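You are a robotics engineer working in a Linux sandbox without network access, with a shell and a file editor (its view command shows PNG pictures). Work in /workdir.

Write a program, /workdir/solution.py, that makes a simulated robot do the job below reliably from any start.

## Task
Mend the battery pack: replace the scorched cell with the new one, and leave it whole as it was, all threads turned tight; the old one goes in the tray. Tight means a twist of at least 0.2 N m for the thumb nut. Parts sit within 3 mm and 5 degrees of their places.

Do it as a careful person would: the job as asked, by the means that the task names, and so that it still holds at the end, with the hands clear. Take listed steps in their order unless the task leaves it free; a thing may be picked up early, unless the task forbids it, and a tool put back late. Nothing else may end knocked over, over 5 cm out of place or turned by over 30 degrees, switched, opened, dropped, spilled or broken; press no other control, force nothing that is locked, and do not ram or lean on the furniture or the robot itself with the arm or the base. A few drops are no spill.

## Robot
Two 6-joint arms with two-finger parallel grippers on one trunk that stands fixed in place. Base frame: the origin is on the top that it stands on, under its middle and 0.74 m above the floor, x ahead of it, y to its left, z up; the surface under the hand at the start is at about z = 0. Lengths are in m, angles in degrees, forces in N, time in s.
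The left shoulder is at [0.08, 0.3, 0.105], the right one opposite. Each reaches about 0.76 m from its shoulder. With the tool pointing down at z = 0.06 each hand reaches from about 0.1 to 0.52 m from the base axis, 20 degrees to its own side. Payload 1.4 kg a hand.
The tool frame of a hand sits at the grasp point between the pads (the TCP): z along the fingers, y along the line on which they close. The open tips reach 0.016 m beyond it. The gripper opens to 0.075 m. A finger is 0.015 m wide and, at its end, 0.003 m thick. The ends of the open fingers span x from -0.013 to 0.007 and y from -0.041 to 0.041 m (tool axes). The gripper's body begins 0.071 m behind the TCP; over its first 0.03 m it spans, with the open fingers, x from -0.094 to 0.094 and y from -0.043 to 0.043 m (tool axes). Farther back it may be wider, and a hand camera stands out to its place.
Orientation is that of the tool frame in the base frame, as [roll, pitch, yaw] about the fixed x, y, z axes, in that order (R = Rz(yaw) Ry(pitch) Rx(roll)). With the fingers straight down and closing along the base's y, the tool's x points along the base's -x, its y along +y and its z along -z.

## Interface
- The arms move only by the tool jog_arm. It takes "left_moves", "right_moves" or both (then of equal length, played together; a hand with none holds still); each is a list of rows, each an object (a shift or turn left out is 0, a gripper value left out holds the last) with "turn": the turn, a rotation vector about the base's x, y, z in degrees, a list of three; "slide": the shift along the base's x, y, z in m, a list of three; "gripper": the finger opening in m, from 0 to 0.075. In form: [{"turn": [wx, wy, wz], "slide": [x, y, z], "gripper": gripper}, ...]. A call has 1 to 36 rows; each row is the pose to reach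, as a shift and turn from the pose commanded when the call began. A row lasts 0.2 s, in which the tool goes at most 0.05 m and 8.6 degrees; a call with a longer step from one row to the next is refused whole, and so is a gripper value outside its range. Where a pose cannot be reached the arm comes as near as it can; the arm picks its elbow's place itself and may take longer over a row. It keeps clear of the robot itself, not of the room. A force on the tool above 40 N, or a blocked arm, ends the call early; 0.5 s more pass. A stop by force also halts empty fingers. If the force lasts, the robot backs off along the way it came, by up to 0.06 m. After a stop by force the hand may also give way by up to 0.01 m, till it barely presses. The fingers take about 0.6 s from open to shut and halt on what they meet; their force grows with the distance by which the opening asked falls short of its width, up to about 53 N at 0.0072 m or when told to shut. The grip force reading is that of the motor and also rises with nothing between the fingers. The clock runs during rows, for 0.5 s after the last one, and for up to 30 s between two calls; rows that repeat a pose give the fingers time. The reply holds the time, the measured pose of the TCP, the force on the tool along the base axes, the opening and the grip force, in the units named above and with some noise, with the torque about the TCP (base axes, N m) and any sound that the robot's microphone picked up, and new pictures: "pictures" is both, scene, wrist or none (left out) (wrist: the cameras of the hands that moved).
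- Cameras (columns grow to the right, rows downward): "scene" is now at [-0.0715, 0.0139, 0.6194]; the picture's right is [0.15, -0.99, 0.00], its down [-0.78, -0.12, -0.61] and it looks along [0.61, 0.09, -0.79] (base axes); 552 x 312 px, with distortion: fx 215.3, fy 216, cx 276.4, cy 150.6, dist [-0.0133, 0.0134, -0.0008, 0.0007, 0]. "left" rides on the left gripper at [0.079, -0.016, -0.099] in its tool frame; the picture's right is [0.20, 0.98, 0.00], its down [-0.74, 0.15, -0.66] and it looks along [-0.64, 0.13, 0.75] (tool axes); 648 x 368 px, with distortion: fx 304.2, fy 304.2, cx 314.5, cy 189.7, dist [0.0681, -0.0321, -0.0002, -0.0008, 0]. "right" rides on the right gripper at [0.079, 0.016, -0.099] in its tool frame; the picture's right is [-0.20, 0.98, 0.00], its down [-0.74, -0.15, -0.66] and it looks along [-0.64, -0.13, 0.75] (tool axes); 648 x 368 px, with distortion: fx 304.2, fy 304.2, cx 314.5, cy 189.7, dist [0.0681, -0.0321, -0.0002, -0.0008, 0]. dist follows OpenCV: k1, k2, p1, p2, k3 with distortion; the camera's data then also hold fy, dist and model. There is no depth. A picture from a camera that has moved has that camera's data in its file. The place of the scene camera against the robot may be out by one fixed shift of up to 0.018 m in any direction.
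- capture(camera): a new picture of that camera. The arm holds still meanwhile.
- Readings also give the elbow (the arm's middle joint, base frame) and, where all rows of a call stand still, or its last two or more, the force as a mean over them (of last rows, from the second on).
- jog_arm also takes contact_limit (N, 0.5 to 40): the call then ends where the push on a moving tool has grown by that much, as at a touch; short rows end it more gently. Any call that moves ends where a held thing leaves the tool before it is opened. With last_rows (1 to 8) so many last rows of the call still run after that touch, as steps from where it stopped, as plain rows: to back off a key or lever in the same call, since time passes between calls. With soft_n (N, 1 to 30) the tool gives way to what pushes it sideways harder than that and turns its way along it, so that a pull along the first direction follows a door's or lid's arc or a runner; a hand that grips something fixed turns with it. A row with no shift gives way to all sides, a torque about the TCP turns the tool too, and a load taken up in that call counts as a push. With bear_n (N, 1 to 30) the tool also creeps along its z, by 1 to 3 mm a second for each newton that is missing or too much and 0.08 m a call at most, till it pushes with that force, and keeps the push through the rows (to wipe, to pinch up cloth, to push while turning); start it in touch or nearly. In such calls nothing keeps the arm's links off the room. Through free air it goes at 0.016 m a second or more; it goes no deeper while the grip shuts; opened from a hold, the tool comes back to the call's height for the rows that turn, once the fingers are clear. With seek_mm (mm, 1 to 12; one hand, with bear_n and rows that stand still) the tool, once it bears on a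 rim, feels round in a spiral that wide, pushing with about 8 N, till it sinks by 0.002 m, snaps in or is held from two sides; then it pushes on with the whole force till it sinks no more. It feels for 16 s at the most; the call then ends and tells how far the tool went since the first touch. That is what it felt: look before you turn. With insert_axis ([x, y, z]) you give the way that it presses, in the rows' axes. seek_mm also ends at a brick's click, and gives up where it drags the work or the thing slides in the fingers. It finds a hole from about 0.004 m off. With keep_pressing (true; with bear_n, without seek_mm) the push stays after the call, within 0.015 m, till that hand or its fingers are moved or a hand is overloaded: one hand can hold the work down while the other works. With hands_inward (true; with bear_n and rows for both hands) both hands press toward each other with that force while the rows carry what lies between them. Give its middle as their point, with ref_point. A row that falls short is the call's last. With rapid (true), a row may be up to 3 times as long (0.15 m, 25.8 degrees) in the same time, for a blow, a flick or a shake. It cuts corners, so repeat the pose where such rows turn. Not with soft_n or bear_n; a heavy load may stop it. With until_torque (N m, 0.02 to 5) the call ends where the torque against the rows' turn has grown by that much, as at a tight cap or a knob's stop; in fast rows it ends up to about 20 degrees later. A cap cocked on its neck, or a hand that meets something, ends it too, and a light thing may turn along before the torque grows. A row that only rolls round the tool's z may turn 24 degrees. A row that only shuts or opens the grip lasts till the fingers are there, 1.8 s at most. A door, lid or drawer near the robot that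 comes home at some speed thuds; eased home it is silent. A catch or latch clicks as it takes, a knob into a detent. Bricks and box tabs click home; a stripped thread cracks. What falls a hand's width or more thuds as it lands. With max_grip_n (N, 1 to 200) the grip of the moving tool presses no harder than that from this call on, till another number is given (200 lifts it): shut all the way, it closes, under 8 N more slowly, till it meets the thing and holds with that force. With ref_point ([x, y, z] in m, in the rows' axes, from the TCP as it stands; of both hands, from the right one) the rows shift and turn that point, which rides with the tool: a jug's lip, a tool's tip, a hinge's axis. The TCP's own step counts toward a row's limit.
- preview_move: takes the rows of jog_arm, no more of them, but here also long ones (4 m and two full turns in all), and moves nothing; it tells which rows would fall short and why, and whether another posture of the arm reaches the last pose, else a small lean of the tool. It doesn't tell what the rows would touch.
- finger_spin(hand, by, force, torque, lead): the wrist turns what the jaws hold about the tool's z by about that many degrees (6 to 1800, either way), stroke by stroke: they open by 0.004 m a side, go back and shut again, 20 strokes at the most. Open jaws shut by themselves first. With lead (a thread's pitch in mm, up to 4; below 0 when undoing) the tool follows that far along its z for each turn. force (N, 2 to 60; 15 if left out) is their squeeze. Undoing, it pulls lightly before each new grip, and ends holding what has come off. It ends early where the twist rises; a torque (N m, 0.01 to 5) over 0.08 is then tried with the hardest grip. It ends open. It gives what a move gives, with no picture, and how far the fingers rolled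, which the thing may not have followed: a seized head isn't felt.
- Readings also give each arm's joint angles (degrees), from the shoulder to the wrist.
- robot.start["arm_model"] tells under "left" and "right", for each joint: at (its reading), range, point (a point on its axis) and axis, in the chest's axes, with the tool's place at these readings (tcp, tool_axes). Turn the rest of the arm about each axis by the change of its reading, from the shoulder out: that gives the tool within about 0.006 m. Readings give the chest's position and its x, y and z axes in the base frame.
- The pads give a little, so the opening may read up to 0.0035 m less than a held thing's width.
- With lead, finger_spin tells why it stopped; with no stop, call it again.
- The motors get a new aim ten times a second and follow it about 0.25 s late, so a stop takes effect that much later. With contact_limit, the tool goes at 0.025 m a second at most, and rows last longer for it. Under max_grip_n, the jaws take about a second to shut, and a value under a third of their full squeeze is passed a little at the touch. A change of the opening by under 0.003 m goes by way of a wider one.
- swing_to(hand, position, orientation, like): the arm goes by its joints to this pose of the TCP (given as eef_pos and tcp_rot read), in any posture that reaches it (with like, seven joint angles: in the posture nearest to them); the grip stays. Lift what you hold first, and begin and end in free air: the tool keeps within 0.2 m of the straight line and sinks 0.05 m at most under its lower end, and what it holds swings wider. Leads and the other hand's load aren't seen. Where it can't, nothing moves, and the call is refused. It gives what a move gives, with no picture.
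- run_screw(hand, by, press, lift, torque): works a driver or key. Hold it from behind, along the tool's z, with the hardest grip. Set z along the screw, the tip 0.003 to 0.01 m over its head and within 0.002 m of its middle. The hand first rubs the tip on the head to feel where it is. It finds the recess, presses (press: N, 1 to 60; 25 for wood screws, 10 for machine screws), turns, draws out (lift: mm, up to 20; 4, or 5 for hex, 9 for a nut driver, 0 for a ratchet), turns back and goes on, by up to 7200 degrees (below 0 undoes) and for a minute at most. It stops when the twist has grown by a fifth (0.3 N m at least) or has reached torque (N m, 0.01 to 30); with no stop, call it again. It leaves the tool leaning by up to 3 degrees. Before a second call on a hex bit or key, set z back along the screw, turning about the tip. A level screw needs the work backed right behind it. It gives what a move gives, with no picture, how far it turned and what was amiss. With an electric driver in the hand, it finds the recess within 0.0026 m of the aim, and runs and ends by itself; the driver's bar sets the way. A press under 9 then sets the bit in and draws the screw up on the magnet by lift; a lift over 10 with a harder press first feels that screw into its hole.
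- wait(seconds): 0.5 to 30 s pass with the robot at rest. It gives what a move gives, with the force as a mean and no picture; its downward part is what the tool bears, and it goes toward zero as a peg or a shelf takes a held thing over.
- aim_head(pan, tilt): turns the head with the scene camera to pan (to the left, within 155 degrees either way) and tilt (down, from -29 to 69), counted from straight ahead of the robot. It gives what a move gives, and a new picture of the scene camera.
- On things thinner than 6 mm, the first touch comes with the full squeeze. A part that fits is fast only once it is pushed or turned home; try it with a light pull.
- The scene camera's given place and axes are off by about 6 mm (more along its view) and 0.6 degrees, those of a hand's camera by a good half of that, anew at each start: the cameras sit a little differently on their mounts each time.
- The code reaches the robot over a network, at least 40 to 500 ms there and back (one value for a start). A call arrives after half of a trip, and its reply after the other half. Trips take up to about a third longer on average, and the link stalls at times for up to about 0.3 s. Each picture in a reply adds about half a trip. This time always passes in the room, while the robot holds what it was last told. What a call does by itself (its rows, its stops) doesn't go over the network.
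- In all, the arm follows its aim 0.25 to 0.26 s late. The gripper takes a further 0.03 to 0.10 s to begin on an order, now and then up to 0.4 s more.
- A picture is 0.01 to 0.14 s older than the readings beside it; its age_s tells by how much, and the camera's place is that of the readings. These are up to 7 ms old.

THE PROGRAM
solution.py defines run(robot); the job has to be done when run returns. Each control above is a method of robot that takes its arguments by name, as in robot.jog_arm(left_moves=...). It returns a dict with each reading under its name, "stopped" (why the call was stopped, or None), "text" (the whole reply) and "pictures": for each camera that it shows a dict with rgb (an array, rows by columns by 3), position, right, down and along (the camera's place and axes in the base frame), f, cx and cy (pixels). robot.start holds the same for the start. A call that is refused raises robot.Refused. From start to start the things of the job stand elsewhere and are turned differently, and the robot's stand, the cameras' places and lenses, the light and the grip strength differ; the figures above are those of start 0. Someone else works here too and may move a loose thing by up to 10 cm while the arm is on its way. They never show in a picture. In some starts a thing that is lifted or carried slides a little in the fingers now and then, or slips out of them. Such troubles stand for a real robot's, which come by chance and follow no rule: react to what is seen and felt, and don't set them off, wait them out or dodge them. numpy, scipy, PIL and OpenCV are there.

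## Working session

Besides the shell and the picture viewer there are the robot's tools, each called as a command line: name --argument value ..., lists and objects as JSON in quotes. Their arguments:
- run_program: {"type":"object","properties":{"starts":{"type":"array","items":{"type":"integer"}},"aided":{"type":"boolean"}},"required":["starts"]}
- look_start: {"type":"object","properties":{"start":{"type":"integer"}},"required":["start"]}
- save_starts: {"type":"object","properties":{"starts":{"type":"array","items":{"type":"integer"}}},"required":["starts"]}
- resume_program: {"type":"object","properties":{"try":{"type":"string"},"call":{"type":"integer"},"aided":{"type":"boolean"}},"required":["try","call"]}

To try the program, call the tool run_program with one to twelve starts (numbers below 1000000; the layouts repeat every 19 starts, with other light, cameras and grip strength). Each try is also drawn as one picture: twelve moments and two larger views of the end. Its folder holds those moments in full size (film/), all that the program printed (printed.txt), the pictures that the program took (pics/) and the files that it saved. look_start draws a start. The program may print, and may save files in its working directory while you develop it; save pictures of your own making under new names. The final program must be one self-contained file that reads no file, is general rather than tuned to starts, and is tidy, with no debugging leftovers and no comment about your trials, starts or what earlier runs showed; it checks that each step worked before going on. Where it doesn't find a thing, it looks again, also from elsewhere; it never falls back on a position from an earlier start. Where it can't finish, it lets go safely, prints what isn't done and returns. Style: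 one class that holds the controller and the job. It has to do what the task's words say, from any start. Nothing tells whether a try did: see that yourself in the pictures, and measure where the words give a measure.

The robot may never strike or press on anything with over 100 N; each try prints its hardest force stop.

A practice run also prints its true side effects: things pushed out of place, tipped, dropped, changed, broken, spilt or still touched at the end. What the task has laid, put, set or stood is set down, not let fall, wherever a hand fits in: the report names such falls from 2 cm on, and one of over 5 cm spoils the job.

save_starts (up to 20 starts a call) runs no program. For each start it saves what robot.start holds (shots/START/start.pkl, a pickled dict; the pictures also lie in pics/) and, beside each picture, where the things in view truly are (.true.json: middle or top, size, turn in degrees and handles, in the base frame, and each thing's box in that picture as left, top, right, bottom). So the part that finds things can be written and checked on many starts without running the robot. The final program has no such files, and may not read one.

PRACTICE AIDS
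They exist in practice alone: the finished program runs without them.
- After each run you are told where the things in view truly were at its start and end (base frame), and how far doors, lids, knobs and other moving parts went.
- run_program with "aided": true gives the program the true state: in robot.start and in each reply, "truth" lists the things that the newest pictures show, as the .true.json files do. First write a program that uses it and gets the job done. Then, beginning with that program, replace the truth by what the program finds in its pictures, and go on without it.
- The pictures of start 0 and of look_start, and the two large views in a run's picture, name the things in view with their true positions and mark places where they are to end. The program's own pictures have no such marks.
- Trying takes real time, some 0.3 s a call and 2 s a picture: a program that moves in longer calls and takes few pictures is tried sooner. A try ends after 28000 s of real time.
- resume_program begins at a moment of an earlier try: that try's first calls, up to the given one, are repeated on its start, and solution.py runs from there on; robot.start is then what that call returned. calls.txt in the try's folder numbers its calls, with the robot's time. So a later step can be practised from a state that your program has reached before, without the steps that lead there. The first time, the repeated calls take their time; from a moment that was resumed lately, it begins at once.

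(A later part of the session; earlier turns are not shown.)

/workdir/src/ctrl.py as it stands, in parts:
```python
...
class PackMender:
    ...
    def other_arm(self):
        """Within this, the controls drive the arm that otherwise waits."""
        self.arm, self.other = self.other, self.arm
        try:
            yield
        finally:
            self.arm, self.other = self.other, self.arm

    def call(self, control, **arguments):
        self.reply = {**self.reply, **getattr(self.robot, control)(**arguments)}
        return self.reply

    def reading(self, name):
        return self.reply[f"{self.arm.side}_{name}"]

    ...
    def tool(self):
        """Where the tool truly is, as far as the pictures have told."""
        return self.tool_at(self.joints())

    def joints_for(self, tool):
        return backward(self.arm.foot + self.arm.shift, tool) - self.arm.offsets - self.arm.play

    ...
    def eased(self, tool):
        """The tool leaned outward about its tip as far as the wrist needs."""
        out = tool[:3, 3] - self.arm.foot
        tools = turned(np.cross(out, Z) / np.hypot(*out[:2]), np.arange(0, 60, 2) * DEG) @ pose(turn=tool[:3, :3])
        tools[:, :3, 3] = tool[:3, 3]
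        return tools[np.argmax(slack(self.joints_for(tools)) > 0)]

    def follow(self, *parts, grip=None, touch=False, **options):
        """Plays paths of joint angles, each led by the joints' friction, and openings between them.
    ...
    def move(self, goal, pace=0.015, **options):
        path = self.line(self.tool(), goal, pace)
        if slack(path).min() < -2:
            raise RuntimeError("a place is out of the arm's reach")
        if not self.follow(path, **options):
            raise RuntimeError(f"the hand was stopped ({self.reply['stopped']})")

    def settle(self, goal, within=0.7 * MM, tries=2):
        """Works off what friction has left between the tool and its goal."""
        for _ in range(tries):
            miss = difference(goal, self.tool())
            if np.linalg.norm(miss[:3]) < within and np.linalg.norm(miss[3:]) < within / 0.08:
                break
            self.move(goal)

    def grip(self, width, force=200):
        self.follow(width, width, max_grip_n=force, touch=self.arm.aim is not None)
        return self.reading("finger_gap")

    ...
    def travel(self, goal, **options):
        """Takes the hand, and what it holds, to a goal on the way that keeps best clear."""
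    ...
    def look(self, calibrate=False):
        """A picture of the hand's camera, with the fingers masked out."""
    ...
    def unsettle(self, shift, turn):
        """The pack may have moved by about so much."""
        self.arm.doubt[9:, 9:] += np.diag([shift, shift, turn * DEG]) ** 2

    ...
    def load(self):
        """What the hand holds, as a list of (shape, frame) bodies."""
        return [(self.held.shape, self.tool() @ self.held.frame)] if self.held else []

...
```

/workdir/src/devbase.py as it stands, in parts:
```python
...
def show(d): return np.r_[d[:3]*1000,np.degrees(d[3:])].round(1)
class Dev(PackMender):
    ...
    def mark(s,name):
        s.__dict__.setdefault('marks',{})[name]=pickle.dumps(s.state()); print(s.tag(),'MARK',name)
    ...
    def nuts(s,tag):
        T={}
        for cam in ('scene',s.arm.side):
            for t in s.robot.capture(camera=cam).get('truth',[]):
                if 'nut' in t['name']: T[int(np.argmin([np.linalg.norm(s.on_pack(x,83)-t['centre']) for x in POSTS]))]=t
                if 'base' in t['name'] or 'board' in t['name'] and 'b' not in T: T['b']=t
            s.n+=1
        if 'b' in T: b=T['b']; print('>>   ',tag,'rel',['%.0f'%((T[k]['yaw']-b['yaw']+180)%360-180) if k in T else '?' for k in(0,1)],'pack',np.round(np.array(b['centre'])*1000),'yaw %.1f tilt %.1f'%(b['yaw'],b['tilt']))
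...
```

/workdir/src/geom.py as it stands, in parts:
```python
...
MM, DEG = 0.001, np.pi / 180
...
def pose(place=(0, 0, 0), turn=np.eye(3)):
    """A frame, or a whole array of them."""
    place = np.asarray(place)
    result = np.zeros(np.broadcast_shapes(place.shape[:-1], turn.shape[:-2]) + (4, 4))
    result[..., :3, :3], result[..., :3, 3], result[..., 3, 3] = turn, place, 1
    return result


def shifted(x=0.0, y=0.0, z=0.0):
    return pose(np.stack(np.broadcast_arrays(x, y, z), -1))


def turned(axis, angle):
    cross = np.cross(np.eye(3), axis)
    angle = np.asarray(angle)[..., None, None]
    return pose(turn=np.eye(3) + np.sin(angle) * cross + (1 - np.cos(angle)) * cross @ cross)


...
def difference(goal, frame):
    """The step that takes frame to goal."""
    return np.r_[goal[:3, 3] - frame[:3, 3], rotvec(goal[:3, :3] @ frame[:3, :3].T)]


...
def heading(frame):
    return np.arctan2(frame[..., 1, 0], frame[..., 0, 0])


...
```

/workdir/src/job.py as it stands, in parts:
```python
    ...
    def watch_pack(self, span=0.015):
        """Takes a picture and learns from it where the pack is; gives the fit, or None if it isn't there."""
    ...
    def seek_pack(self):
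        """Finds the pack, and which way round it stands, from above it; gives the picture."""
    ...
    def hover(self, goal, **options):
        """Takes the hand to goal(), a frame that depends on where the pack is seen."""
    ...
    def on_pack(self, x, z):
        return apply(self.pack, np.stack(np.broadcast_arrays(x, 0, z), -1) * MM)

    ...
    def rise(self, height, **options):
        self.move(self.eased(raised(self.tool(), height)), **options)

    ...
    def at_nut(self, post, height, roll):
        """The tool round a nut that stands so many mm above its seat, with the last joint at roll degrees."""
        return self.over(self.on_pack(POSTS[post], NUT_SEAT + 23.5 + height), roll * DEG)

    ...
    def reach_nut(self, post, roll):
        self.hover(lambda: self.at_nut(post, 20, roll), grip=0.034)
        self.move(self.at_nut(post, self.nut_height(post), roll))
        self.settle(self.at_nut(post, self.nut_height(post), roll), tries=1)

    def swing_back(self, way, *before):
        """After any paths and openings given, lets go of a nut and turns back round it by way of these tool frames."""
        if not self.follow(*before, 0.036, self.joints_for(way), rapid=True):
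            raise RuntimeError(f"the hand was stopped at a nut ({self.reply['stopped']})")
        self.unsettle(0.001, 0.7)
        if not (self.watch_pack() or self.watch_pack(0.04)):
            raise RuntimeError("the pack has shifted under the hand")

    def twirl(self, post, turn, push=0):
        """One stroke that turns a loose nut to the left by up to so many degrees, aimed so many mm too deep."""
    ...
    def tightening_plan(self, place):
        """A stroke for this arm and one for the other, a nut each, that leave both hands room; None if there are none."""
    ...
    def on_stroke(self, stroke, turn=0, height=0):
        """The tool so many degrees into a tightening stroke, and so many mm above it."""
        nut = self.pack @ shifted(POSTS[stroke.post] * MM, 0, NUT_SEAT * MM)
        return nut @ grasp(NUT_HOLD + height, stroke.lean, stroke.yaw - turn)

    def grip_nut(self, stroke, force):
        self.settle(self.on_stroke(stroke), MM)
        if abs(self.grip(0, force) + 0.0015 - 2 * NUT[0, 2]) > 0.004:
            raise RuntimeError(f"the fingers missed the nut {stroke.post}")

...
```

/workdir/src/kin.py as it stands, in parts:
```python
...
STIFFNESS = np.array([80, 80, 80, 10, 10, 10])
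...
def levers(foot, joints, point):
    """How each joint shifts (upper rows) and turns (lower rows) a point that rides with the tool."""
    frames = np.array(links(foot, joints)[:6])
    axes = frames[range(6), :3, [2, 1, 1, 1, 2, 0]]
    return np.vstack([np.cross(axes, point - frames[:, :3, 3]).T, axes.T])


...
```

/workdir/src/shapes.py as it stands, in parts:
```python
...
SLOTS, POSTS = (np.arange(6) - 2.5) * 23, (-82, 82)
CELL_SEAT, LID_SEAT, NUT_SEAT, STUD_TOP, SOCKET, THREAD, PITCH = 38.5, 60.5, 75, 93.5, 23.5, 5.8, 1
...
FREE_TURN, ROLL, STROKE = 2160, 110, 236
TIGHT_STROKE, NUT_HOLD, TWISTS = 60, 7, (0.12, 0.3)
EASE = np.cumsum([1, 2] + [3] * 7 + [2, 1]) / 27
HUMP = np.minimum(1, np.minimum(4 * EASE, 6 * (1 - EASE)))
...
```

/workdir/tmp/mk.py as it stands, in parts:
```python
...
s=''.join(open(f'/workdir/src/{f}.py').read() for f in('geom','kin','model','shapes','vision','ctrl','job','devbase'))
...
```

```bash
cd /workdir; cat > tmp/e13.py <<'E'
NUT_HOLD=10
def job(s):
    global FRICTION
    for post in (0,1):
        s.reach_nut(post,-ROLL); s.twirl(post,15-s.undone[post]); s.rise(0.02)
    s.nuts('seated')
    own, others = s.tightening_plan(s.pack)
    s.hover(lambda: s.on_stroke(own, 0, 28), grip=0.034)
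    with s.other_arm():
        s.travel(s.eased(s.on_stroke(others, TIGHT_STROKE / 2, 35) @ shifted(z=-0.05)), grip=0.075)
        s.look(calibrate=True); s.unsettle(0.01, 3)
        if not s.watch_pack(0.04): s.seek_pack()
        for turn in (TIGHT_STROKE, 0): s.hover(lambda: s.on_stroke(others, turn, 28), grip=0.034)
        s.move(s.on_stroke(others)); s.grip_nut(others, 6)
    s.unsettle(0.01, 3); s.hover(lambda: s.on_stroke(own, 0, 28)); s.move(s.on_stroke(own))
    s.mark('holding')
    F=FRICTION
    for k in range(11):
        if k: s.grip_nut(own,200)
        FRICTION=F*0; out=[]
        for t in np.arange(15,61,15):
            s.follow(s.joints_for(s.on_stroke(own,np.array([t-7.5,t]))),touch=True)
            out.append((round(difference(s.on_stroke(own),s.tool())[5]/DEG,1),s.reading('ft_torque')[2]))
        s.call('wait',seconds=1.0); out.append(s.reading('ft_torque')[2])
        print('>> stroke',k,out,'F',s.reading('contact_force'),'other',s.reply[s.other.side+'_contact_force'],s.reply[s.other.side+'_ft_torque'])
        FRICTION=F; s.nuts('loaded')
        s.swing_back(s.on_stroke(own, 60 * (1 - EASE), 5 * HUMP))
        if out[-1]>1.1: break
E
python3 tmp/mk.py tmp/e13.py runs/021_start9 loose
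```

```text
resume at call 35
```

resume_program --try "021_start9" --call 35 --aided true

```text
start 9: the program crashed; ended at 103 s after 0 calls; force stops 0; side effects: none; picture: runs/022_start9/film.png
truly, at the start (base frame, m): pack base middle [0.378, -0.263, 0.047], turned -3.0 degrees; cell middle [0.123, -0.15, 0.033], turned -90.0 degrees; cell spacer middle [0.378, -0.263, 0.067], turned -3.0 degrees; contact board middle [0.378, -0.263, 0.081], turned -3.0 degrees; thumb nut middle [0.296, -0.259, 0.083], turned -3.0 degrees; thumb nut middle [0.46, -0.266, 0.083], turned -3.0 degrees; pack scrap top [0.313, -0.016, 0.004], turned 155.0 degrees; tray middle [0.313, -0.016, 0.018], turned 155.0 degrees; cell holder middle [0.134, 0.007, 0.012], turned -45.0 degrees; leaflet middle [0.641, -0.023, 0.133], turned -48.0 degrees
truly, at the end (base frame, m): pack base middle [0.337, -0.266, 0.047], turned -31.0 degrees; cell middle [0.288, -0.236, 0.039], turned -31.0 degrees; cell middle [0.308, -0.248, 0.039], turned -31.0 degrees; cell middle [0.328, -0.26, 0.039], turned -31.0 degrees; cell middle [0.123, -0.15, 0.033], turned -90.0 degrees; cell middle [0.367, -0.284, 0.038], turned -31.0 degrees; cell middle [0.386, -0.296, 0.038], turned -31.0 degrees; cell spacer middle [0.338, -0.266, 0.067], turned -31.0 degrees; contact board middle [0.337, -0.265, 0.081], turned -31.0 degrees; thumb nut middle [0.268, -0.223, 0.084], turned 89.0 degrees; thumb nut middle [0.407, -0.309, 0.084], turned 166.0 degrees; scorched cell middle [0.347, -0.272, 0.039], turned -31.0 degrees; pack scrap top [0.313, -0.016, 0.004], turned 155.0 degrees; tray middle [0.313, -0.016, 0.018], turned 155.0 degrees; cell holder middle [0.134, 0.007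, 0.012], turned -45.0 degrees; leaflet middle [0.641, -0.023, 0.133], turned -48.0 degrees
Traceback (most recent call last):
  File "solution.py", line 1818, in run
    s=Dev(robot)
  File "solution.py", line 1709, in __init__
    super().__init__(robot)
    ~~~~~~~~~~~~~~~~^^^^^^^
  File "solution.py", line 622, in __init__
    self.arm, self.other = self.first_guess("left"), self.first_guess("right")
                           ~~~~~~~~~~~~~~~~^^^^^^^^
  File "solution.py", line 639, in first_guess
    mount=inverse(tool) @ camera_frame(self.reply["pictures"][side]),
                                       ~~~~~~~~~~~~~~~~~~~~~~^^^^^^
KeyError: 'left'
```

```bash
cd /workdir; python3 - <<'E'
s=open('tmp/mk.py').read()
s=s.replace("""    s=Dev(robot)
    if 'STATE' in globals():
""","""    if 'STATE' not in globals(): s=Dev(robot)
    else:
        s=Dev.__new__(Dev); s.log=[]; s.views=[]; s.t0=time.time(); s.robot,s.reply=robot,robot.start
""")
open('tmp/mk.py','w').write(s)
E
python3 tmp/mk.py tmp/e13.py runs/021_start9 loose
```

```text
resume at call 35
```

resume_program --try "021_start9" --call 35 --aided true

```text
start 9: the program ran to its end; ended at 186 s after 30 calls; force stops 0; side effects: none; picture: runs/023_start9/film.png
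truly, at the start (base frame, m): pack base middle [0.378, -0.263, 0.047], turned -3.0 degrees; cell middle [0.123, -0.15, 0.033], turned -90.0 degrees; cell spacer middle [0.378, -0.263, 0.067], turned -3.0 degrees; contact board middle [0.378, -0.263, 0.081], turned -3.0 degrees; thumb nut middle [0.296, -0.259, 0.083], turned -3.0 degrees; thumb nut middle [0.46, -0.266, 0.083], turned -3.0 degrees; pack scrap top [0.313, -0.016, 0.004], turned 155.0 degrees; tray middle [0.313, -0.016, 0.018], turned 155.0 degrees; cell holder middle [0.134, 0.007, 0.012], turned -45.0 degrees; leaflet middle [0.641, -0.023, 0.133], turned -48.0 degrees
truly, at the end (base frame, m): pack base middle [0.339, -0.265, 0.047], turned -33.0 degrees; cell middle [0.29, -0.234, 0.038], turned -33.0 degrees; cell middle [0.31, -0.247, 0.038], turned -33.0 degrees; cell middle [0.329, -0.259, 0.038], turned -33.0 degrees; cell middle [0.123, -0.15, 0.033], turned -90.0 degrees; cell middle [0.368, -0.284, 0.038], turned -33.0 degrees; cell middle [0.387, -0.297, 0.038], turned -33.0 degrees; cell spacer middle [0.339, -0.266, 0.067], turned -33.0 degrees; contact board middle [0.339, -0.266, 0.081], turned -33.0 degrees; thumb nut middle [0.27, -0.221, 0.083], turned -15.0 degrees; thumb nut middle [0.408, -0.31, 0.083], turned -18.0 degrees; scorched cell middle [0.348, -0.272, 0.038], turned -33.0 degrees; pack scrap top [0.313, -0.016, 0.004], turned 155.0 degrees; tray middle [0.313, -0.016, 0.018], turned 155.0 degrees; cell holder middle [0.134, 0.007, 0.012], turned -45.0 degrees; leaflet middle [0.641, -0.023, 0.133], turned -48.0 degrees
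    raise RuntimeError(f"the fingers missed the nut {stroke.post}") | RuntimeError: the fingers missed the nut 0
```

```bash
cd /workdir; grep -E "^>>|^plan|Error|!!|MARK" runs/023_start9/log.txt | cut -c1-230
```

```text
>>    seated rel ['18', '15'] pack [ 339. -265.   47.] yaw -33.0 tilt 0.0
plan [(1, 10, 120, 28), (0, 40, 0, 39)]
   !! 60 None ['left hand out of reach, approached as far as the arm can: row 11 (row 11: the arm would meet the other arm; short by 0.001 m and 5.0 degrees)']
   !! 62 None ['left hand out of reach, approached as far as the arm can: row 1 (row 1: the arm would meet the other arm; short by 0.012 m and 4.0 degrees)']
   !! 63 None ['left hand out of reach, approached as far as the arm can: row 1 (row 1: the arm would meet the other arm; short by 0.011 m and 4.0 degrees)']
   !! 64 None ['left hand out of reach, approached as far as the arm can: row 1 (row 1: the arm would meet the other arm; short by 0.011 m and 4.0 degrees)']
    raise RuntimeError(f"the fingers missed the nut {stroke.post}")
RuntimeError: the fingers missed the nut 0
#65 t=186 r=80 MARK end
```

```bash
cd /workdir; python3 tmp/mk.py tmp/e13.py runs/021_start16 loose
```

```text
resume at call 23
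```

resume_program --try "021_start16" --call 23 --aided true

```text
start 16: the program ran to its end; ended at 250 s after 78 calls; force stops 0; side effects: pack nut0 is still touched; pack nut1 is still touched; picture: runs/024_start16/film.png
truly, at the start (base frame, m): pack base middle [0.293, -0.233, 0.047], turned -94.0 degrees; cell middle [0.297, -0.176, 0.038], turned -94.0 degrees; cell middle [0.295, -0.199, 0.038], turned -94.0 degrees; cell middle [0.294, -0.222, 0.038], turned -94.0 degrees; cell middle [0.427, -0.178, 0.033], turned 152.0 degrees; cell middle [0.291, -0.268, 0.038], turned -94.0 degrees; cell middle [0.289, -0.291, 0.038], turned -94.0 degrees; cell spacer middle [0.293, -0.233, 0.067], turned -94.0 degrees; contact board middle [0.293, -0.233, 0.081], turned -94.0 degrees; thumb nut middle [0.299, -0.151, 0.083], turned -94.0 degrees; thumb nut middle [0.288, -0.315, 0.083], turned -94.0 degrees; scorched cell middle [0.292, -0.245, 0.038], turned -94.0 degrees; pack scrap top [0.339, 0.057, 0.004], turned -45.0 degrees; tray middle [0.339, 0.057, 0.018], turned -45.0 degrees; cell holder middle [0.205, 0.007, 0.012], turned -45.0 degrees; leaflet middle [0.703, -0.17, 0.133], turned -53.0 degrees
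truly, at the end (base frame, m): pack base middle [0.275, -0.231, 0.047], turned -111.0 degrees; cell middle [0.295, -0.177, 0.038], turned -110.0 degrees; cell middle [0.287, -0.199, 0.038], turned -110.0 degrees; cell middle [0.279, -0.221, 0.038], turned -111.0 degrees; cell middle [0.427, -0.178, 0.033], turned 152.0 degrees; cell middle [0.263, -0.264, 0.038], turned -110.0 degrees; cell middle [0.255, -0.285, 0.038], turned -111.0 degrees; cell spacer middle [0.275, -0.231, 0.067], turned -110.0 degrees; contact board middle [0.275, -0.231, 0.081], turned -110.0 degrees; thumb nut middle [0.304, -0.155, 0.083], turned -98.0 degrees; thumb nut middle [0.246, -0.308, 0.083], turned 106.0 degrees; scorched cell middle [0.271, -0.242, 0.038], turned -110.0 degrees; pack scrap top [0.339, 0.057, 0.004], turned -45.0 degrees; cell holder middle [0.205, 0.007, 0.012], turned -45.0 degrees; tray middle [0.339, 0.057, 0.018], turned -45.0 degrees; leaflet middle [0.703, -0.17, 0.133], turned -53.0 degrees
    raise RuntimeError(f"the fingers missed the nut {stroke.post}") | RuntimeError: the fingers missed the nut 1
```

```bash
cd /workdir; grep -E "^>>|^plan|Error|!!|MARK" runs/024_start16/log.txt | cut -c1-230
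```

```text
>>    seated rel ['13', '10'] pack [ 292. -233.   47.] yaw -95.0 tilt 0.0
plan [(1, 10, 120, 40), (0, 40, 45, 40)]
#54 t=170 r=82 MARK holding
>> stroke 0 [(np.float64(14.4), 0.05), (np.float64(29.4), 0.07), (np.float64(44.1), 0.13), (np.float64(58.9), 0.09), 0.09] F [-0.3, 0.5, 3.2] other [-0.3, -0.9, -0.4] [0.08, -0.05, 0.03]
>>    loaded rel ['12', '10'] pack [ 293. -233.   47.] yaw -94.0 tilt 0.0
>> stroke 1 [(np.float64(13.1), 0.12), (np.float64(28.3), 0.08), (np.float64(43.1), 0.2), (np.float64(57.8), 0.24), 0.2] F [-1.7, 1.1, -0.4] other [0.8, -2.2, -0.3] [0.01, 0.02, 0.0]
>>    loaded rel ['13', '-46'] pack [ 293. -233.   47.] yaw -95.0 tilt 0.0
>> stroke 2 [(np.float64(13.4), 0.25), (np.float64(27.6), 0.28), (np.float64(42.7), 0.34), (np.float64(56.9), 0.39), 0.31] F [-1.9, -0.3, 1.0] other [0.4, -0.4, -0.1] [-0.02, 0.04, 0.0]
>>    loaded rel ['12', '-101'] pack [ 291. -231.   47.] yaw -96.0 tilt 0.0
>> stroke 3 [(np.float64(11.4), 0.43), (np.float64(25.9), 0.45), (np.float64(40.5), 0.57), (np.float64(54.7), 0.61), 0.54] F [-0.2, 0.9, 2.9] other [1.9, 0.4, 0.2] [0.0, -0.01, -0.05]
>>    loaded rel ['13', '-143'] pack [ 287. -227.   48.] yaw -108.0 tilt 2.0
    raise RuntimeError(f"the fingers missed the nut {stroke.post}")
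RuntimeError: the fingers missed the nut 1
#101 t=250 r=310 MARK end
```

```bash
cd /workdir; ls runs | tr '\n' ' ' | cut -c1-900; echo; python3 - <<'E'
import pickle,numpy as np,glob
for d in sorted(glob.glob('runs/019_start*'))+sorted(glob.glob('runs/020_start*')):
    try: L=pickle.load(open(d+'/log.pkl','rb'))['log']
    except Exception as e: print(d,e); continue
    out=[]
    for n,c,k,r in L:
        if k.get('until_torque',0)>0.1:
            side='left' if 'left_moves' in k else 'right'
            out.append('%.2f%s z%.0f F%.0f T%.2f'%(k['until_torque'],'S' if r['stopped'] else '-',r[side+'_eef_pos'][2]*1000,r[side+'_contact_force'][2],r[side+'_ft_torque'][2]))
    T=[t for t in L[-1][3].get('truth',[])]
    print(d[5:],' | '.join(out)[:420])
E
```

```text
002_start1 003_start17 004_start16 005_start16 006_start16 007_start10 007_start15 007_start16 008_start10 008_start16 009_start10 009_start16 010_start10 010_start15 010_start16 011_start15 012_start15 014_start0 014_start1 014_start11 014_start16 014_start17 014_start2 014_start3 014_start5 014_start8 014_start9 015_start8 016_start8 017_start8 018_start1 018_start10 018_start15 018_start16 018_start3 018_start8 018_start9 019_start19 019_start20 019_start21 019_start22 019_start24 019_start27 019_start28 019_start30 019_start31 019_start35 019_start36 019_start37 020_start10 020_start15 020_start16 020_start3 021_start0 021_start1 021_start16 021_start9 022_start9 023_start9 024_start16 

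019_start19 0.12- z96 F20 T0.08 | 0.12S z98 F4 T-0.07 | 0.26- z93 F19 T0.16 | 0.12S z102 F6 T-0.23 | 0.26S z98 F3 T0.01 | 0.12S z98 F1 T-0.11 | 0.26- z98 F22 T0.09 | 0.26- z96 F22 T0.20 | 0.12S z102 F2 T-0.07 | 0.26- z98 F24 T0.30 | 0.26S z103 F3 T0.00
019_start20 0.12S z100 F2 T-0.02 | 0.26- z94 F19 T0.16 | 0.12S z106 F6 T-0.03 | 0.26S z102 F3 T0.03
019_start21 0.12- z100 F18 T0.03 | 0.12S z99 F5 T-0.06 | 0.26S z100 F3 T0.02 | 0.12S z99 F3 T-0.07 | 0.26- z92 F18 T0.18 | 0.26- z99 F23 T0.19 | 0.12S z100 F5 T-0.06 | 0.26- z92 F17 T0.10 | 0.12S z101 F4 T-0.09 | 0.26S z102 F2 T-0.02
019_start22 0.12- z94 F23 T0.13 | 0.12- z94 F21 T0.15 | 0.12S z98 F1 T-0.10 | 0.26S z97 F2 T-0.06 | 0.12S z98 F3 T-0.08 | 0.26S z92 F2 T0.00 | 0.12S z98 F2 T0.06 | 0.12S z97 F2 T-0.04 | 0.12S z96 F-0 T0.01
019_start24 0.12- z96 F20 T0.07 | 0.12S z101 F5 T-0.10 | 0.26- z92 F18 T0.22 | 0.12S z101 F5 T-0.11 | 0.26S z95 F2 T0.00 | 0.12S z103 F6 T-0.06 | 0.26S z95 F2 T0.02
019_start27 0.12- z94 F20 T0.09 | 0.12S z98 F5 T-0.16 | 0.26- z92 F21 T0.26 | 0.12S z98 F5 T-0.14 | 0.26- z93 F21 T0.20 | 0.12S z101 F6 T-0.09 | 0.26S z99 F3 T-0.06
019_start28 0.12- z95 F21 T0.12 | 0.12- z94 F17 T0.06 | 0.12S z102 F3 T-0.17 | 0.26S z97 F1 T-0.02
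019_start30 0.12- z94 F21 T0.14 | 0.12- z93 F21 T0.09 | 0.12S z102 F4 T-0.13 | 0.26- z93 F19 T0.25 | 0.12S z101 F4 T-0.18 | 0.26S z96 F2 T0.08 | 0.12S z102 F2 T-0.04 | 0.26S z97 F1 T0.05 | 0.12S z101 F2 T-0.03 | 0.26- z100 F25 T0.15 | 0.26S z103 F2 T0.02
019_start31 0.12- z96 F24 T0.13 | 0.12- z95 F20 T0.10 | 0.12S z98 F5 T-0.14 | 0.26S z94 F1 T0.01 | 0.12S z97 F2 T-0.10 | 0.26- z94 F24 T0.36 | 0.12S z99 F2 T-0.04 | 0.26S z95 F-0 T-0.02 | 0.12S z101 F1 T-0.07 | 0.26S z100 F3 T0.02
019_start35 0.12S z101 F3 T-0.02 | 0.26- z94 F18 T0.13 | 0.12S z104 F5 T-0.11 | 0.26S z98 F2 T-0.02 | 0.12S z99 F1 T-0.09 | 0.26- z94 F17 T0.15 | 0.12S z98 F3 T-0.13 | 0.26- z96 F19 T0.22 | 0.12S z101 F5 T-0.12 | 0.26S z99 F2 T-0.05
019_start36 0.12- z97 F22 T0.09 | 0.12S z98 F4 T0.01 | 0.26S z101 F1 T0.06 | 0.12S z100 F1 T-0.04 | 0.26- z97 F23 T0.16 | 0.12S z100 F3 T-0.04 | 0.26S z97 F1 T0.04
019_start37 0.12- z93 F20 T0.09 | 0.12S z98 F4 T-0.13 | 0.26- z92 F20 T0.28 | 0.12S z97 F3 T-0.07 | 0.26S z94 F1 T-0.03 | 0.12S z100 F3 T-0.08 | 0.26S z100 F1 T0.03 | 0.12S z101 F2 T-0.15 | 0.26- z97 F19 T0.10 | 0.26- z102 F23 T0.11 | 0.26- z98 F20 T0.26 | 0.12S z99 F1 T-0.18 | 0.26S z98 F-1 T-0.04
020_start10 
020_start15 
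020_start16 
020_start3 
```

```bash
cd /workdir; python3 - <<'E'
import pickle,numpy as np,glob
for d in sorted(glob.glob('runs/019_start*')):
    L=pickle.load(open(d+'/log.pkl','rb'))['log']
    out=[]; 
    for i,(n,c,k,r) in enumerate(L):
        if k.get('until_torque',0)>0.1:
            side='left' if 'left_moves' in k else 'right'
            T=next((x[3]['truth'] for x in L[i+1:] if x[1]=='capture'),[])
            b=[t for t in T if t['name'] in('pack base','contact board')]; nu=[t for t in T if 'nut' in t['name']]
            p=np.array(r[side+'_eef_pos'])
            if b and nu:
                nu=min(nu,key=lambda t:np.linalg.norm(np.array(t['centre'])-p)); rel='%d y%d t%d'%((nu['yaw']-b[0]['yaw']+180)%360-180,b[0]['yaw'],b[0]['tilt'])
            else: rel='?'
            out.append('%d%s:%s'%(k['until_torque']*100,'S' if r['stopped'] else '-',rel))
    print(d[9:],' | '.join(out)[:330])
E
grep -n -A22 "MARK tighten_nut 1" runs/019_start24/log.txt | tail -3 | cut -c1-150; tail -42 runs/019_start24/log.txt | cut -c1-170 | head -30
```

```text
start19 12-:-146 y-132 t0 | 12S:-171 y-133 t0 | 26-:161 y-164 t0 | 12S:162 y-168 t0 | 26S:160 y-178 t0 | 12S:113 y-3 t0 | 26-:60 y-12 t0 | 26-:20 y-32 t0 | 12S:16 y-30 t0 | 26-:-35 y-33 t0 | 26S:-36 y-33 t0
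start20 12S:157 y-129 t0 | 26-:137 y-167 t0 | 12S:134 y-165 t0 | 26S:133 y-172 t0
start21 12-:-148 y-142 t0 | 12S:173 y-146 t0 | 26S:159 y-153 t0 | 12S:7 y133 t0 | 26-:-44 y124 t0 | 26-:-80 y101 t0 | 12S:-82 y101 t0 | 26-:-86 y45 t0 | 12S:-86 y44 t0 | 26S:-86 y41 t0
start22 12-:-151 y-38 t0 | 12-:-151 y-38 t0 | 12S:-162 y-35 t0 | 26S:165 y-38 t0 | 12S:-1 y-170 t0 | 26S:-27 y-169 t0 | 12S:-46 y-170 t0 | 12S:-52 y-170 t0 | 12S:?
start24 12-:80 y-128 t0 | 12S:70 y-124 t0 | 26-:32 y-148 t0 | 12S:32 y-149 t0 | 26S:30 y-170 t0 | 12S:29 y-171 t0 | 26S:28 y-180 t0
start27 12-:-158 y-113 t0 | 12S:-165 y-110 t0 | 26-:166 y-141 t0 | 12S:166 y-141 t0 | 26-:160 y168 t0 | 12S:160 y168 t0 | 26S:159 y165 t0
start28 12-:175 y3 t0 | 12-:175 y3 t0 | 12S:169 y6 t0 | 26S:139 y-16 t0
start30 12-:-113 y-11 t0 | 12-:-113 y-11 t0 | 12S:-117 y-8 t0 | 26-:-142 y-38 t0 | 12S:-141 y-39 t0 | 26S:-149 y-85 t0 | 12S:-148 y-86 t0 | 26S:-150 y-92 t0 | 12S:45 y-2 t0 | 26-:-12 y-3 t0 | 26S:-44 y-4 t0
start31 12-:-111 y-84 t0 | 12-:-111 y-84 t0 | 12S:-120 y-79 t0 | 26S:-156 y-100 t0 | 12S:-156 y-101 t0 | 26-:-161 y-155 t0 | 12S:-161 y-155 t0 | 26S:-161 y-175 t0 | 12S:-160 y-176 t0 | 26S:-160 y-180 t0
start35 12S:4 y-78 t0 | 26-:-31 y-101 t0 | 12S:-35 y-97 t0 | 26S:-37 y-107 t0 | 12S:36 y107 t0 | 26-:-12 y97 t0 | 12S:-12 y95 t0 | 26-:-34 y60 t0 | 12S:-33 y58 t0 | 26S:-41 y46 t0
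start36 12-:141 y-148 t0 | 12S:115 y-148 t0 | 26S:87 y-160 t0 | 12S:-152 y34 t0 | 26-:156 y25 t0 | 12S:152 y27 t0 | 26S:140 y23 t0
start37 12-:21 y-106 t0 | 12S:17 y-104 t0 | 26-:-7 y-138 t0 | 12S:-6 y-140 t0 | 26S:-11 y-161 t0 | 12S:-10 y-162 t0 | 26S:-11 y-164 t0 | 12S:-152 y78 t0 | 26-:145 y78 t0 | 26-:85 y78 t1 | 26-:27 y76 t0 | 12S:20 y76 t0 | 26S:-2 y76 t0
376-#350 t=1181 r=2633 travel to [156.  77. 119.] [ -58.  -12.  116.   74.   -1. -110.] room 9 miss [ 1.2 -0.  -1.2 -0.2 -0.3  0.2]
377-#351 t=1181 r=2664 pack poor 0.60 511 [-5.3  1.9  0.2 -0.7  0.6 -0.5]
378-#352 t=1194 r=2672 travel to [221. 108. 145.] [-51.  -6. 104.  70.  -3.   7.] room 20 miss [-1.3  0.2 -0.6  0.2 -0.5 -0.1]
#371 t=1309 r=2955 pack 0.76 568 [ 0.   0.  -0.3  0.5  0.8 -0. ] off [-0.1 -1.1  3.5  0.8  1.5] at [239.7  76.2] -179.0
#372 t=1329 r=2967 travel to [158.  75. 119.] [ -58.  -11.  115.   73.   -1. -110.] room 9 miss [-0.1  0.4  1.8 -0.3 -0.2  0.1]
#373 t=1329 r=2976 pack poor 0.60 504 [-5.5  1.7 -0.1 -0.5  0.5 -0.6]
#374 t=1341 r=2985 travel to [222. 107. 145.] [-52.  -5. 103.  70.  -2.   7.] room 19 miss [ 0.1 -0.2 -0.9 -0.1 -0.3  0. ]
#375 t=1341 r=3000 pack poor 0.56 401 [  -4.1    3.6   -0.5   -0.4    1.2 -179.7]
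#375 t=1341 r=3000 pack 0.76 566 [ 0.   0.  -0.7  0.6  0.8 -0. ] off [-0.1 -1.1  3.5  0.8  1.5] at [239.6  76.2] -179.1
Trying again: the pack can't be made out from near by
#376 t=1355 r=3011 grip 0.075 tool [224.4 105.5 146.2] F [0.3, -0.4, 1.1] [0.05, 0.02, -0.01] gap 0.0748 0.0
#377 t=1357 r=3013 move [224.4 105.5 186.2] miss [ 0.1 -0.7  0.7  0.1  0.2  0.1] F [-1.0, 1.3, -2.7]
#378 t=1362 r=3017 travel to [158.  75. 119.] [ -58.  -11.  115.   74.   -1. -110.] room 9 miss [-0.6  0.8 -1.4  0.1 -0.1  0.1]
#379 t=1362 r=3025 pack poor 0.60 494 [-5.3  2.2 -0.4 -0.4  0.5 -0.5]
#379 t=1362 r=3025 pack 0.60 494 [-5.3  2.2 -0.4 -0.4  0.5 -0.5] off [-0.1 -1.3  3.7  0.8  1.6] at [237.7  79. ] -179.6
#380 t=1371 r=3033 move [155.7  78.3 103.8] miss [ 0.3 -0.   1.3 -0.1  0.5 -0.2] F [-1.2, 0.4, -1.1]
#381 t=1372 r=3034 move [155.7  78.3 103.8] miss [-1.1  0.9 -0.7  0.  -0.2  0. ] F [0.2, -2.1, 0.8]
    truth base(233,79,47 y-179 t0) cell(290,80,38 y-179 t1) nut(315,80,83 y-151 t0) nut(151,78,88 y-172 t0)
#384 t=1382 r=3056 pack poor 0.61 539 [-0.5 -1.5  0.  -0.2  0.1  0.1]
#384 t=1382 r=3056 pack 0.61 539 [-0.5 -1.5  0.  -0.2  0.1  0.1] off [-0.1 -1.3  3.7  0.8  1.5] at [237.3  79.1] -179.5
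    truth base(231,81,47 y180 t0) cell(288,80,38 y180 t1) cell(265,81,39 y-180 t180) cell(242,81,39 y-180 t0) cell(219,81,39 y179 t180) cell(196,81,39 y179 t0) cell(173,8
#387 t=1400 r=3088 pack poor 0.58 468 [ 3.5  1.6 -1.  -1.   2.  -0.6]
#388 t=1400 r=3102 pack poor 0.58 466 [ 3.3  2.  -1.3 -0.9  2.  -0.6]
Trying again: the pack has shifted under the hand
#389 t=1416 r=3110 grip 0.046 tool [155.7  77.8 102.7] F [0.5, -1.0, 0.1] [0.04, -0.02, -0.05] gap 0.0459 0.0
#390 t=1418 r=3111 move [155.7  77.8 142.7] miss [-0.   0.6 -0.1  0.1  0.2 -0.3] F [0.3, 0.0, -0.4]
#391 t=1419 r=3113 travel to [155.  78. 119.] [ -58.  -12.  116.   74.   -1. -110.] room 9 miss [ 0.2  0.2 -0.8 -0.1 -0.2  0.1]
#392 t=1419 r=3122 pack poor 0.55 444 [-4.2  0.4 -0.4 -0.4  0.6 -1. ]
#393 t=1431 r=3133 travel to [220. 110. 145.] [-52.  -6. 104.  70.  -2.   6.] room 20 miss [-0.1  0.1  0.8 -0.2 -0.1  0. ]
#394 t=1431 r=3141 pack poor 0.57 408 [ -2.9   2.1  -0.2   0.7  -0.8 179.6]
#394 t=1431 r=3141 pack 0.78 573 [ 0.   0.  -0.5  0.4  0.8 -0. ] off [-0.2 -1.3  3.7  0.8  1.6] at [238.2  78.7] 179.9
#395 t=1443 r=3151 travel to [156.  79. 119.] [ -59.  -12.  116.   74.   -0. -110.] room 9 miss [ 0.1 -0.1  0.2 -0.2  0.3  0.1]
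#396 t=1443 r=3159 pack poor 0.55 459 [-5.2  0.7 -0.5 -0.4  0.5 -0.5]
```

```bash
cd /workdir; python3 - <<'E'
import pickle,numpy as np
L=pickle.load(open('runs/024_start16/log.pkl','rb'))['log']
for n,c,k,r in L[-22:]:
    print(n,c,np.round(np.array(r['right_eef_pos'])*1000,1),r['right_tcp_rot'],r['right_finger_gap'],r['right_grasp_force'],r['right_contact_force'],r['right_ft_torque'],'| L',np.round(np.array(r['left_eef_pos'])*1000,1),r['left_finger_gap'])
E
tail -12 runs/024_start16/log.txt | cut -c1-200 | head -3; grep -E "pack 0|poor" runs/024_start16/log.txt | tail -4
```

```text
76 jog_arm [ 284.1 -316.   101.3] [-179.7, 11.9, -158.2] 0.0365 0.2 [0.3, -0.8, 1.1] [-0.01, 0.04, 0.05] | L [ 292.7 -145.4  102.9] 0.0243
77 jog_arm [ 283.6 -315.5  101.3] [-179.9, 11.9, -158.2] 0.0233 49.8 [1.0, -1.3, 2.9] [-0.07, 0.06, -0.01] | L [ 292.7 -145.3  102.9] 0.0243
78 jog_arm [ 281.6 -315.   101. ] [179.9, 11.4, -171.9] 0.0233 50.0 [-0.1, -1.1, -0.2] [0.13, 0.04, 0.25] | L [ 292.9 -145.1  102.9] 0.0243
79 jog_arm [ 282.1 -314.7  100.9] [179.4, 11.4, 173.8] 0.0233 49.6 [-1.8, -0.8, 1.4] [0.08, 0.01, 0.28] | L [ 292.9 -145.1  102.9] 0.0243
80 jog_arm [ 283.  -314.2  101. ] [179.1, 11.4, 158.6] 0.0233 50.0 [-0.1, -1.2, 2.1] [0.22, -0.06, 0.34] | L [ 292.9 -145.   102.9] 0.0243
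81 jog_arm [ 284.3 -314.4  100.6] [178.7, 11.3, 144.3] 0.0233 49.5 [-1.3, -0.7, 0.6] [0.08, -0.02, 0.39] | L [ 293.  -145.   102.9] 0.0243
82 wait [ 284.3 -314.3  100.6] [178.7, 11.3, 143.8] 0.0233 50.2 [-1.9, -0.3, 1.0] [0.15, -0.04, 0.31] | L [ 293.1 -145.   102.9] 0.0243
85 jog_arm [ 287.3 -315.1  101. ] [-179.5, 12.6, -158.8] 0.0362 0.0 [-1.9, -0.6, -0.3] [0.01, -0.03, -0.02] | L [ 293.2 -144.7  102.8] 0.0243
86 capture [ 287.3 -315.1  101. ] [-179.5, 12.6, -158.8] 0.0362 0.0 [-1.9, -0.6, -0.3] [0.01, -0.03, -0.02] | L [ 293.2 -144.7  102.8] 0.0243
87 jog_arm [ 286.2 -315.   100.9] [-179.4, 13.0, -159.3] 0.0362 0.1 [-1.7, 0.4, 0.2] [-0.02, -0.04, -0.04] | L [ 293.2 -144.7  102.8] 0.0243
88 jog_arm [ 285.9 -314.6  100.8] [-179.4, 12.8, -159.3] 0.0362 0.1 [-1.1, -0.9, 0.0] [0.07, -0.04, 0.0] | L [ 293.2 -144.7  102.8] 0.0243
89 jog_arm [ 284.4 -312.9  101. ] [-179.9, 12.6, -159.3] 0.0233 50.2 [-0.2, -1.4, 2.6] [0.16, -0.04, 0.03] | L [ 293.  -144.9  102.9] 0.0243
90 jog_arm [ 280.5 -312.3  101. ] [179.5, 11.7, -171.0] 0.0233 50.3 [0.1, 1.2, 0.9] [-0.18, -0.2, 0.43] | L [ 295.1 -143.9  103.2] 0.0244
91 jog_arm [ 278.7 -311.8  100.8] [178.7, 11.2, 174.4] 0.0234 49.6 [0.6, 1.1, 2.0] [-0.12, -0.21, 0.45] | L [ 298.2 -143.4  103.9] 0.0243
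92 jog_arm [ 271.8 -310.4  100.9] [178.4, 9.3, 159.7] 0.0234 49.7 [-1.6, 0.4, 2.1] [0.06, -0.2, 0.57] | L [ 301.  -143.1  104.3] 0.0239
93 jog_arm [ 269.1 -309.3  100.8] [178.4, 8.2, 145.5] 0.0234 50.0 [-1.2, 1.7, 3.2] [-0.04, -0.2, 0.61] | L [ 302.6 -142.4  104.5] 0.0242
94 wait [ 269.  -309.3  100.7] [178.4, 8.1, 144.8] 0.0234 50.4 [-0.2, 0.9, 2.9] [0.0, -0.16, 0.54] | L [ 302.6 -142.4  104.5] 0.0242
97 jog_arm [ 279.6 -310.2  100.8] [178.9, 11.8, -159.9] 0.0363 0.1 [-1.6, -1.4, 0.5] [0.06, -0.02, -0.02] | L [ 301.3 -142.5  104.3] 0.0242
98 capture [ 279.6 -310.2  100.8] [178.9, 11.8, -159.9] 0.0363 0.1 [-1.6, -1.4, 0.5] [0.06, -0.02, -0.02] | L [ 301.3 -142.5  104.3] 0.0242
99 jog_arm [ 270.9 -309.5  101.6] [-179.4, 14.2, -170.9] 0.0364 0.0 [-1.8, -1.3, 2.4] [0.14, -0.05, 0.08] | L [ 300.4 -142.7  104.1] 0.0243
100 jog_arm [ 269.  -308.9  101.7] [-179.0, 13.7, -171.4] 0.0364 0.2 [1.4, -0.8, 3.3] [0.05, -0.09, -0.04] | L [ 300.3 -142.7  104.1] 0.0243
101 jog_arm [ 262.7 -304.5  101. ] [179.4, 12.3, -171.3] 0.0 36.4 [1.6, 0.0, 2.2] [0.04, -0.06, -0.01] | L [ 294.3 -146.8  104.3] 0.0243
Traceback (most recent call last):
  File "solution.py", line 1825, in run
    try: job(s)
#63 t=183 r=129 pack 0.82 817 [ 1.4  0.7  0.1 -0.  -0.   1. ] off [ 0.  -0.1  2.6 -0.2 -3.9] at [ 294.  -232.5] -94.3
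#75 t=203 r=178 pack 0.84 836 [-0.9  0.  -0.4 -0.   0.1 -0.6] off [ 0.  -0.1  2.6 -0.2 -3.9] at [ 293.8 -232.3] -94.7
#86 t=222 r=232 pack 0.82 822 [-1.3  2.2 -0.2  0.1  0.2 -1. ] off [ 0.  -0.1  2.6 -0.2 -3.9] at [ 293.6 -231.3] -95.6
#98 t=241 r=283 pack 0.82 795 [ -5.    3.2  -0.3  -0.1   0.1 -11.8] off [ 0.  -0.1  2.5 -0.2 -3.9] at [ 289.3 -227.3] -107.6
```

```bash
cd /workdir; cat > tmp/e14.py <<'E'
def bear(s,post,force,inward,sweep,rapid=False,count=None,**k):
    joints=s.joints_for(s.at_nut(post,0.5,np.linspace(0,sweep,count or int(sweep/7)+2)-60))
    spot=s.on_pack(POSTS[post]-np.sign(POSTS[post])*inward,NUT_SEAT)
    press=-force*np.array([levers(s.arm.foot+s.arm.shift,a+s.arm.offsets,spot)[2] for a in joints])/STIFFNESS
    share=np.linspace(0,1,6)[1:,None]
    s.settle(s.at_nut(post,0.5,-60),MM,1)
    g=s.grip(0); z0=s.tool()
    s.follow(joints[0]+share*press[0],touch=True); z1=s.tool(); F1=s.reading('contact_force')[2]
    ok=s.follow((joints+press)[1:],touch=True,rapid=rapid,**k); z2=s.tool(); F2=s.reading('contact_force')[2]; T=s.reading('ft_torque')
    print('>> F%d in%d sweep%d rapid%d ok%d'%(force,inward,sweep,rapid,ok),'z %.1f %.1f %.1f'%tuple(z[2,3]*1000 for z in(z0,z1,z2)),'F',F1,F2,'T',T,'tilt',show(difference(z1,z0))[3:5],'gap',g,s.reading('finger_gap'))
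    if ok: s.follow(joints[-1]+(1-share)*press[-1])
    s.nuts('after')
def back(s,post,yaw):
    s.unsettle(0.02,10); s.watch_pack(0.04)
    d=(yaw-heading(s.pack)+np.pi)%(2*np.pi)-np.pi
    if d>6*DEG:
        t=s.tool(); c=s.on_pack(POSTS[post],NUT_SEAT)
        s.follow(s.joints_for(np.array([pose(c)@turned(Z,a)@pose(-c)@t for a in np.linspace(0,d,int(d/DEG/5)+2)[1:]])))
        s.pack=pose(c)@turned(Z,d)@pose(-c)@s.pack; s.nuts('turned back %.0f'%(d/DEG))
    r=s.joints()[5]/DEG
    s.swing_back(s.at_nut(post,6*HUMP,r+(-60-r)*EASE))
def job(s):
    for post in (0,1):
        s.reach_nut(post,-ROLL); s.twirl(post,15-s.undone[post]); s.rise(0.02)
    s.nuts('seated'); s.mark('seated'); yaw=heading(s.pack)
    for post,plan in ((1,[(0,0,45),(0,0,30),(15,0,45),(25,0,40),(25,20,35),(32,20,30),(32,35,30),(25,20,45,True),(25,20,45,True)]),
                      (0,[(25,20,60),(25,20,45,True),(25,20,45,True),(25,20,45,True)])):
        s.reach_nut(post,-60)
        for p in plan:
            bear(s,post,*p,**({'count':3} if len(p)>3 else {})); back(s,post,yaw)
        s.rise(0.02)
E
python3 tmp/mk.py tmp/e14.py runs/021_start16 loose
```

```text
resume at call 23
```

resume_program --try "021_start16" --call 23 --aided true

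```text
start 16: the program ran to its end; ended at 199 s after 42 calls; force stops 0; side effects: none; picture: runs/025_start16/film.png
truly, at the start (base frame, m): pack base middle [0.293, -0.233, 0.047], turned -94.0 degrees; cell middle [0.297, -0.176, 0.038], turned -94.0 degrees; cell middle [0.295, -0.199, 0.038], turned -94.0 degrees; cell middle [0.294, -0.222, 0.038], turned -94.0 degrees; cell middle [0.427, -0.178, 0.033], turned 152.0 degrees; cell middle [0.291, -0.268, 0.038], turned -94.0 degrees; cell middle [0.289, -0.291, 0.038], turned -94.0 degrees; cell spacer middle [0.293, -0.233, 0.067], turned -94.0 degrees; contact board middle [0.293, -0.233, 0.081], turned -94.0 degrees; thumb nut middle [0.299, -0.151, 0.083], turned -94.0 degrees; thumb nut middle [0.288, -0.315, 0.083], turned -94.0 degrees; scorched cell middle [0.292, -0.245, 0.038], turned -94.0 degrees; pack scrap top [0.339, 0.057, 0.004], turned -45.0 degrees; tray middle [0.339, 0.057, 0.018], turned -45.0 degrees; cell holder middle [0.205, 0.007, 0.012], turned -45.0 degrees; leaflet middle [0.703, -0.17, 0.133], turned -53.0 degrees
truly, at the end (base frame, m): pack base middle [0.33, -0.245, 0.047], turned -124.0 degrees; cell middle [0.362, -0.197, 0.038], turned -124.0 degrees; cell middle [0.349, -0.216, 0.038], turned -124.0 degrees; cell middle [0.336, -0.235, 0.038], turned -124.0 degrees; cell middle [0.427, -0.178, 0.033], turned 152.0 degrees; cell middle [0.31, -0.273, 0.038], turned -124.0 degrees; cell middle [0.298, -0.292, 0.038], turned -124.0 degrees; cell spacer middle [0.33, -0.245, 0.067], turned -124.0 degrees; contact board middle [0.33, -0.244, 0.081], turned -124.0 degrees; thumb nut middle [0.376, -0.177, 0.083], turned -111.0 degrees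; thumb nut middle [0.284, -0.313, 0.083], turned -167.0 degrees; scorched cell middle [0.323, -0.254, 0.038], turned -124.0 degrees; pack scrap top [0.339, 0.057, 0.004], turned -45.0 degrees; tray middle [0.339, 0.057, 0.018], turned -45.0 degrees; cell holder middle [0.205, 0.007, 0.012], turned -45.0 degrees; leaflet middle [0.703, -0.17, 0.133], turned -53.0 degrees
    raise RuntimeError("the pack has shifted under the hand") | RuntimeError: the pack has shifted under the hand
```

```bash
cd /workdir; grep -E "^>>|^plan|Error|!!|MARK" runs/025_start16/log.txt | cut -c1-200
```

```text
>>    seated rel ['13', '11'] pack [ 294. -234.   47.] yaw -95.0 tilt 0.0
#40 t=132 r=51 MARK seated
>> F0 in0 sweep45 rapid0 ok1 z 100.7 100.8 100.8 F 1.7 0.8 T [0.09, -0.02, 0.15] tilt [-0.  0.] gap 0.0238 0.0238
>>    after rel ['13', '-38'] pack [ 292. -233.   47.] yaw -96.0 tilt 0.0
>> F0 in0 sweep30 rapid0 ok1 z 99.1 99.1 98.7 F 0.4 0.0 T [0.02, 0.04, 0.11] tilt [0. 0.] gap 0.0236 0.0236
>>    after rel ['13', '-43'] pack [ 330. -245.   47.] yaw -124.0 tilt 0.0
    raise RuntimeError("the pack has shifted under the hand")
RuntimeError: the pack has shifted under the hand
#65 t=191 r=153 MARK end
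```

```bash
cd /workdir; grep -n "^def " src/vision.py; grep -n "def search" -A32 src/vision.py; grep -n "def best_of" -A22 src/vision.py
```

```text
5:def develop(picture, frame):
22:def tones(rgb):
26:def likeness(tone, paint):
32:def project(view, points):
38:def rays(view, pixels):
43:def on_level(view, pixels, height):
48:def sample(image, pixels):
56:def visible(view, pixels):
62:def cast(view, bodies, pixels):
88:def outline(shape, eye, step):
117:def normals(view, points, ways):
124:def borders(view, shape, frame, others):
142:def match(view, pixels, across, paints, reach):
172:def fit(view, shape, guess, doubt, others=(), reaches=(9, 6, 4, 3, 2), start=None, edges=None):
200:def best_of(fits, enough):
210:def best_fit(view, shape, guess, doubt, others):
217:def grain(view):
226:def template(view, shape, frame, others):
247:def search(view, shape, guess, span, turns=(0,), others=()):
277:def scan(view, shape, paint, rests):
300:def hide(view, points, margin=1, grey=False):
308:def cover(view, shape, frame):
312:def camera_frame(picture):
247:def search(view, shape, guess, span, turns=(0,), others=()):
248-    """The place on the level near a guess where the shape matches best, and that match, up to 1."""
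249-    best, place = 0.0, guess
250-    size = np.linalg.norm(guess[:3, 3] - view.frame[:3, 3]) / view.lens[0, 0]
251-    image = grain(view) if shape[0, 6] == METAL else view.tone * HUES
252-    image = np.pad(np.dstack([image, np.ones(view.seen.shape)]) * view.seen[..., None],
253-                   ((1, 1), (1, 1), (0, 0))).astype(np.float32)
254-    for turn in turns:
255-        frame = nudged(guess, np.r_[0, 0, 0, Z * turn])
256-        points, wanted = template(view, shape, frame, others)
257-        if len(points) < 20:
258-            continue
259-        wanted[:, 0] -= wanted[:, 0].mean()
260-        centre = np.zeros(3)
261-        coarse = max(3 * size, span / 16)
262-        for reach, step in ((span, coarse), (0.7 * coarse, coarse / 3)):
263-            axis = np.arange(-np.ceil(reach / step), np.ceil(reach / step) + 1) * step
264-            shifts = centre + np.stack(combine(axis, axis, [0]), -1)
265-            at = (project(view, points + shifts[:, None]) + 1.5).clip(0, np.array(image.shape[1::-1]) - 1)
266-            values = image[at[..., 1].astype(int), at[..., 0].astype(int)]
267-            got, seen = values[..., :-1], values[..., -1]
268-            got[..., 0] -= seen * (got[..., 0].sum(1) / (seen.sum(1) + 1e-6))[:, None]
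269-            score = 2 * (got * wanted).sum((1, 2)) / ((got ** 2).sum((1, 2))
270-                                                      + (0.4 + 0.6 * seen) @ (wanted ** 2).sum(1) + 1e-6)
271-            centre = shifts[score.argmax()]
272-        if score.max() > best:
273-            best, place = score.max(), nudged(frame, np.r_[centre, 0, 0, 0])
274-    return place, best
275-
276-
277-def scan(view, shape, paint, rests):
278-    """The best match in the whole picture, in each way of resting, tried at blobs of a paint or holes in metal."""
279-    height = rests[0][2, 3] + shape[shape[:, 6] == paint][0, 4:6].mean() * rests[0][2, 2]
200:def best_of(fits, enough):
201-    """The first of these fits that has enough support, or else the one that has most."""
202-    best = None
203-    for found in fits:
204-        best = found if best is None or found.support > best.support else best
205-        if best.support > enough:
206-            break
207-    return best
208-
209-
210-def best_fit(view, shape, guess, doubt, others):
211-    """The best of fits begun along the line of sight, where shadows and reflections mislead."""
212-    away = (guess[:3, 3] - view.frame[:3, 3]) * [1, 1, 0]
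213-    return best_of((fit(view, shape, shifted(*step * away) @ guess, doubt, others, reaches=(7, 5, 3, 2))
214-                    for step in np.array([0, 6, 12, -6, 18]) * MM / np.linalg.norm(away)), 0.85)
215-
216-
217-def grain(view):
218-    """Per pixel: how much lighter it is than its surroundings, and the edge in it as a doubled direction."""
219-    light = view.tone[..., 0]
220-    steep = sum(ndimage.gaussian_filter(light, 1.0, order) * unit for order, unit in (((0, 1), 1), ((1, 0), 1j)))
221-    edge = steep ** 2 / (np.abs(steep) ** 2 + 0.015 ** 2)
222-    spot = (light - cv2.GaussianBlur(light, (0, 0), 12)).clip(-0.4, 0) * 2.5
```

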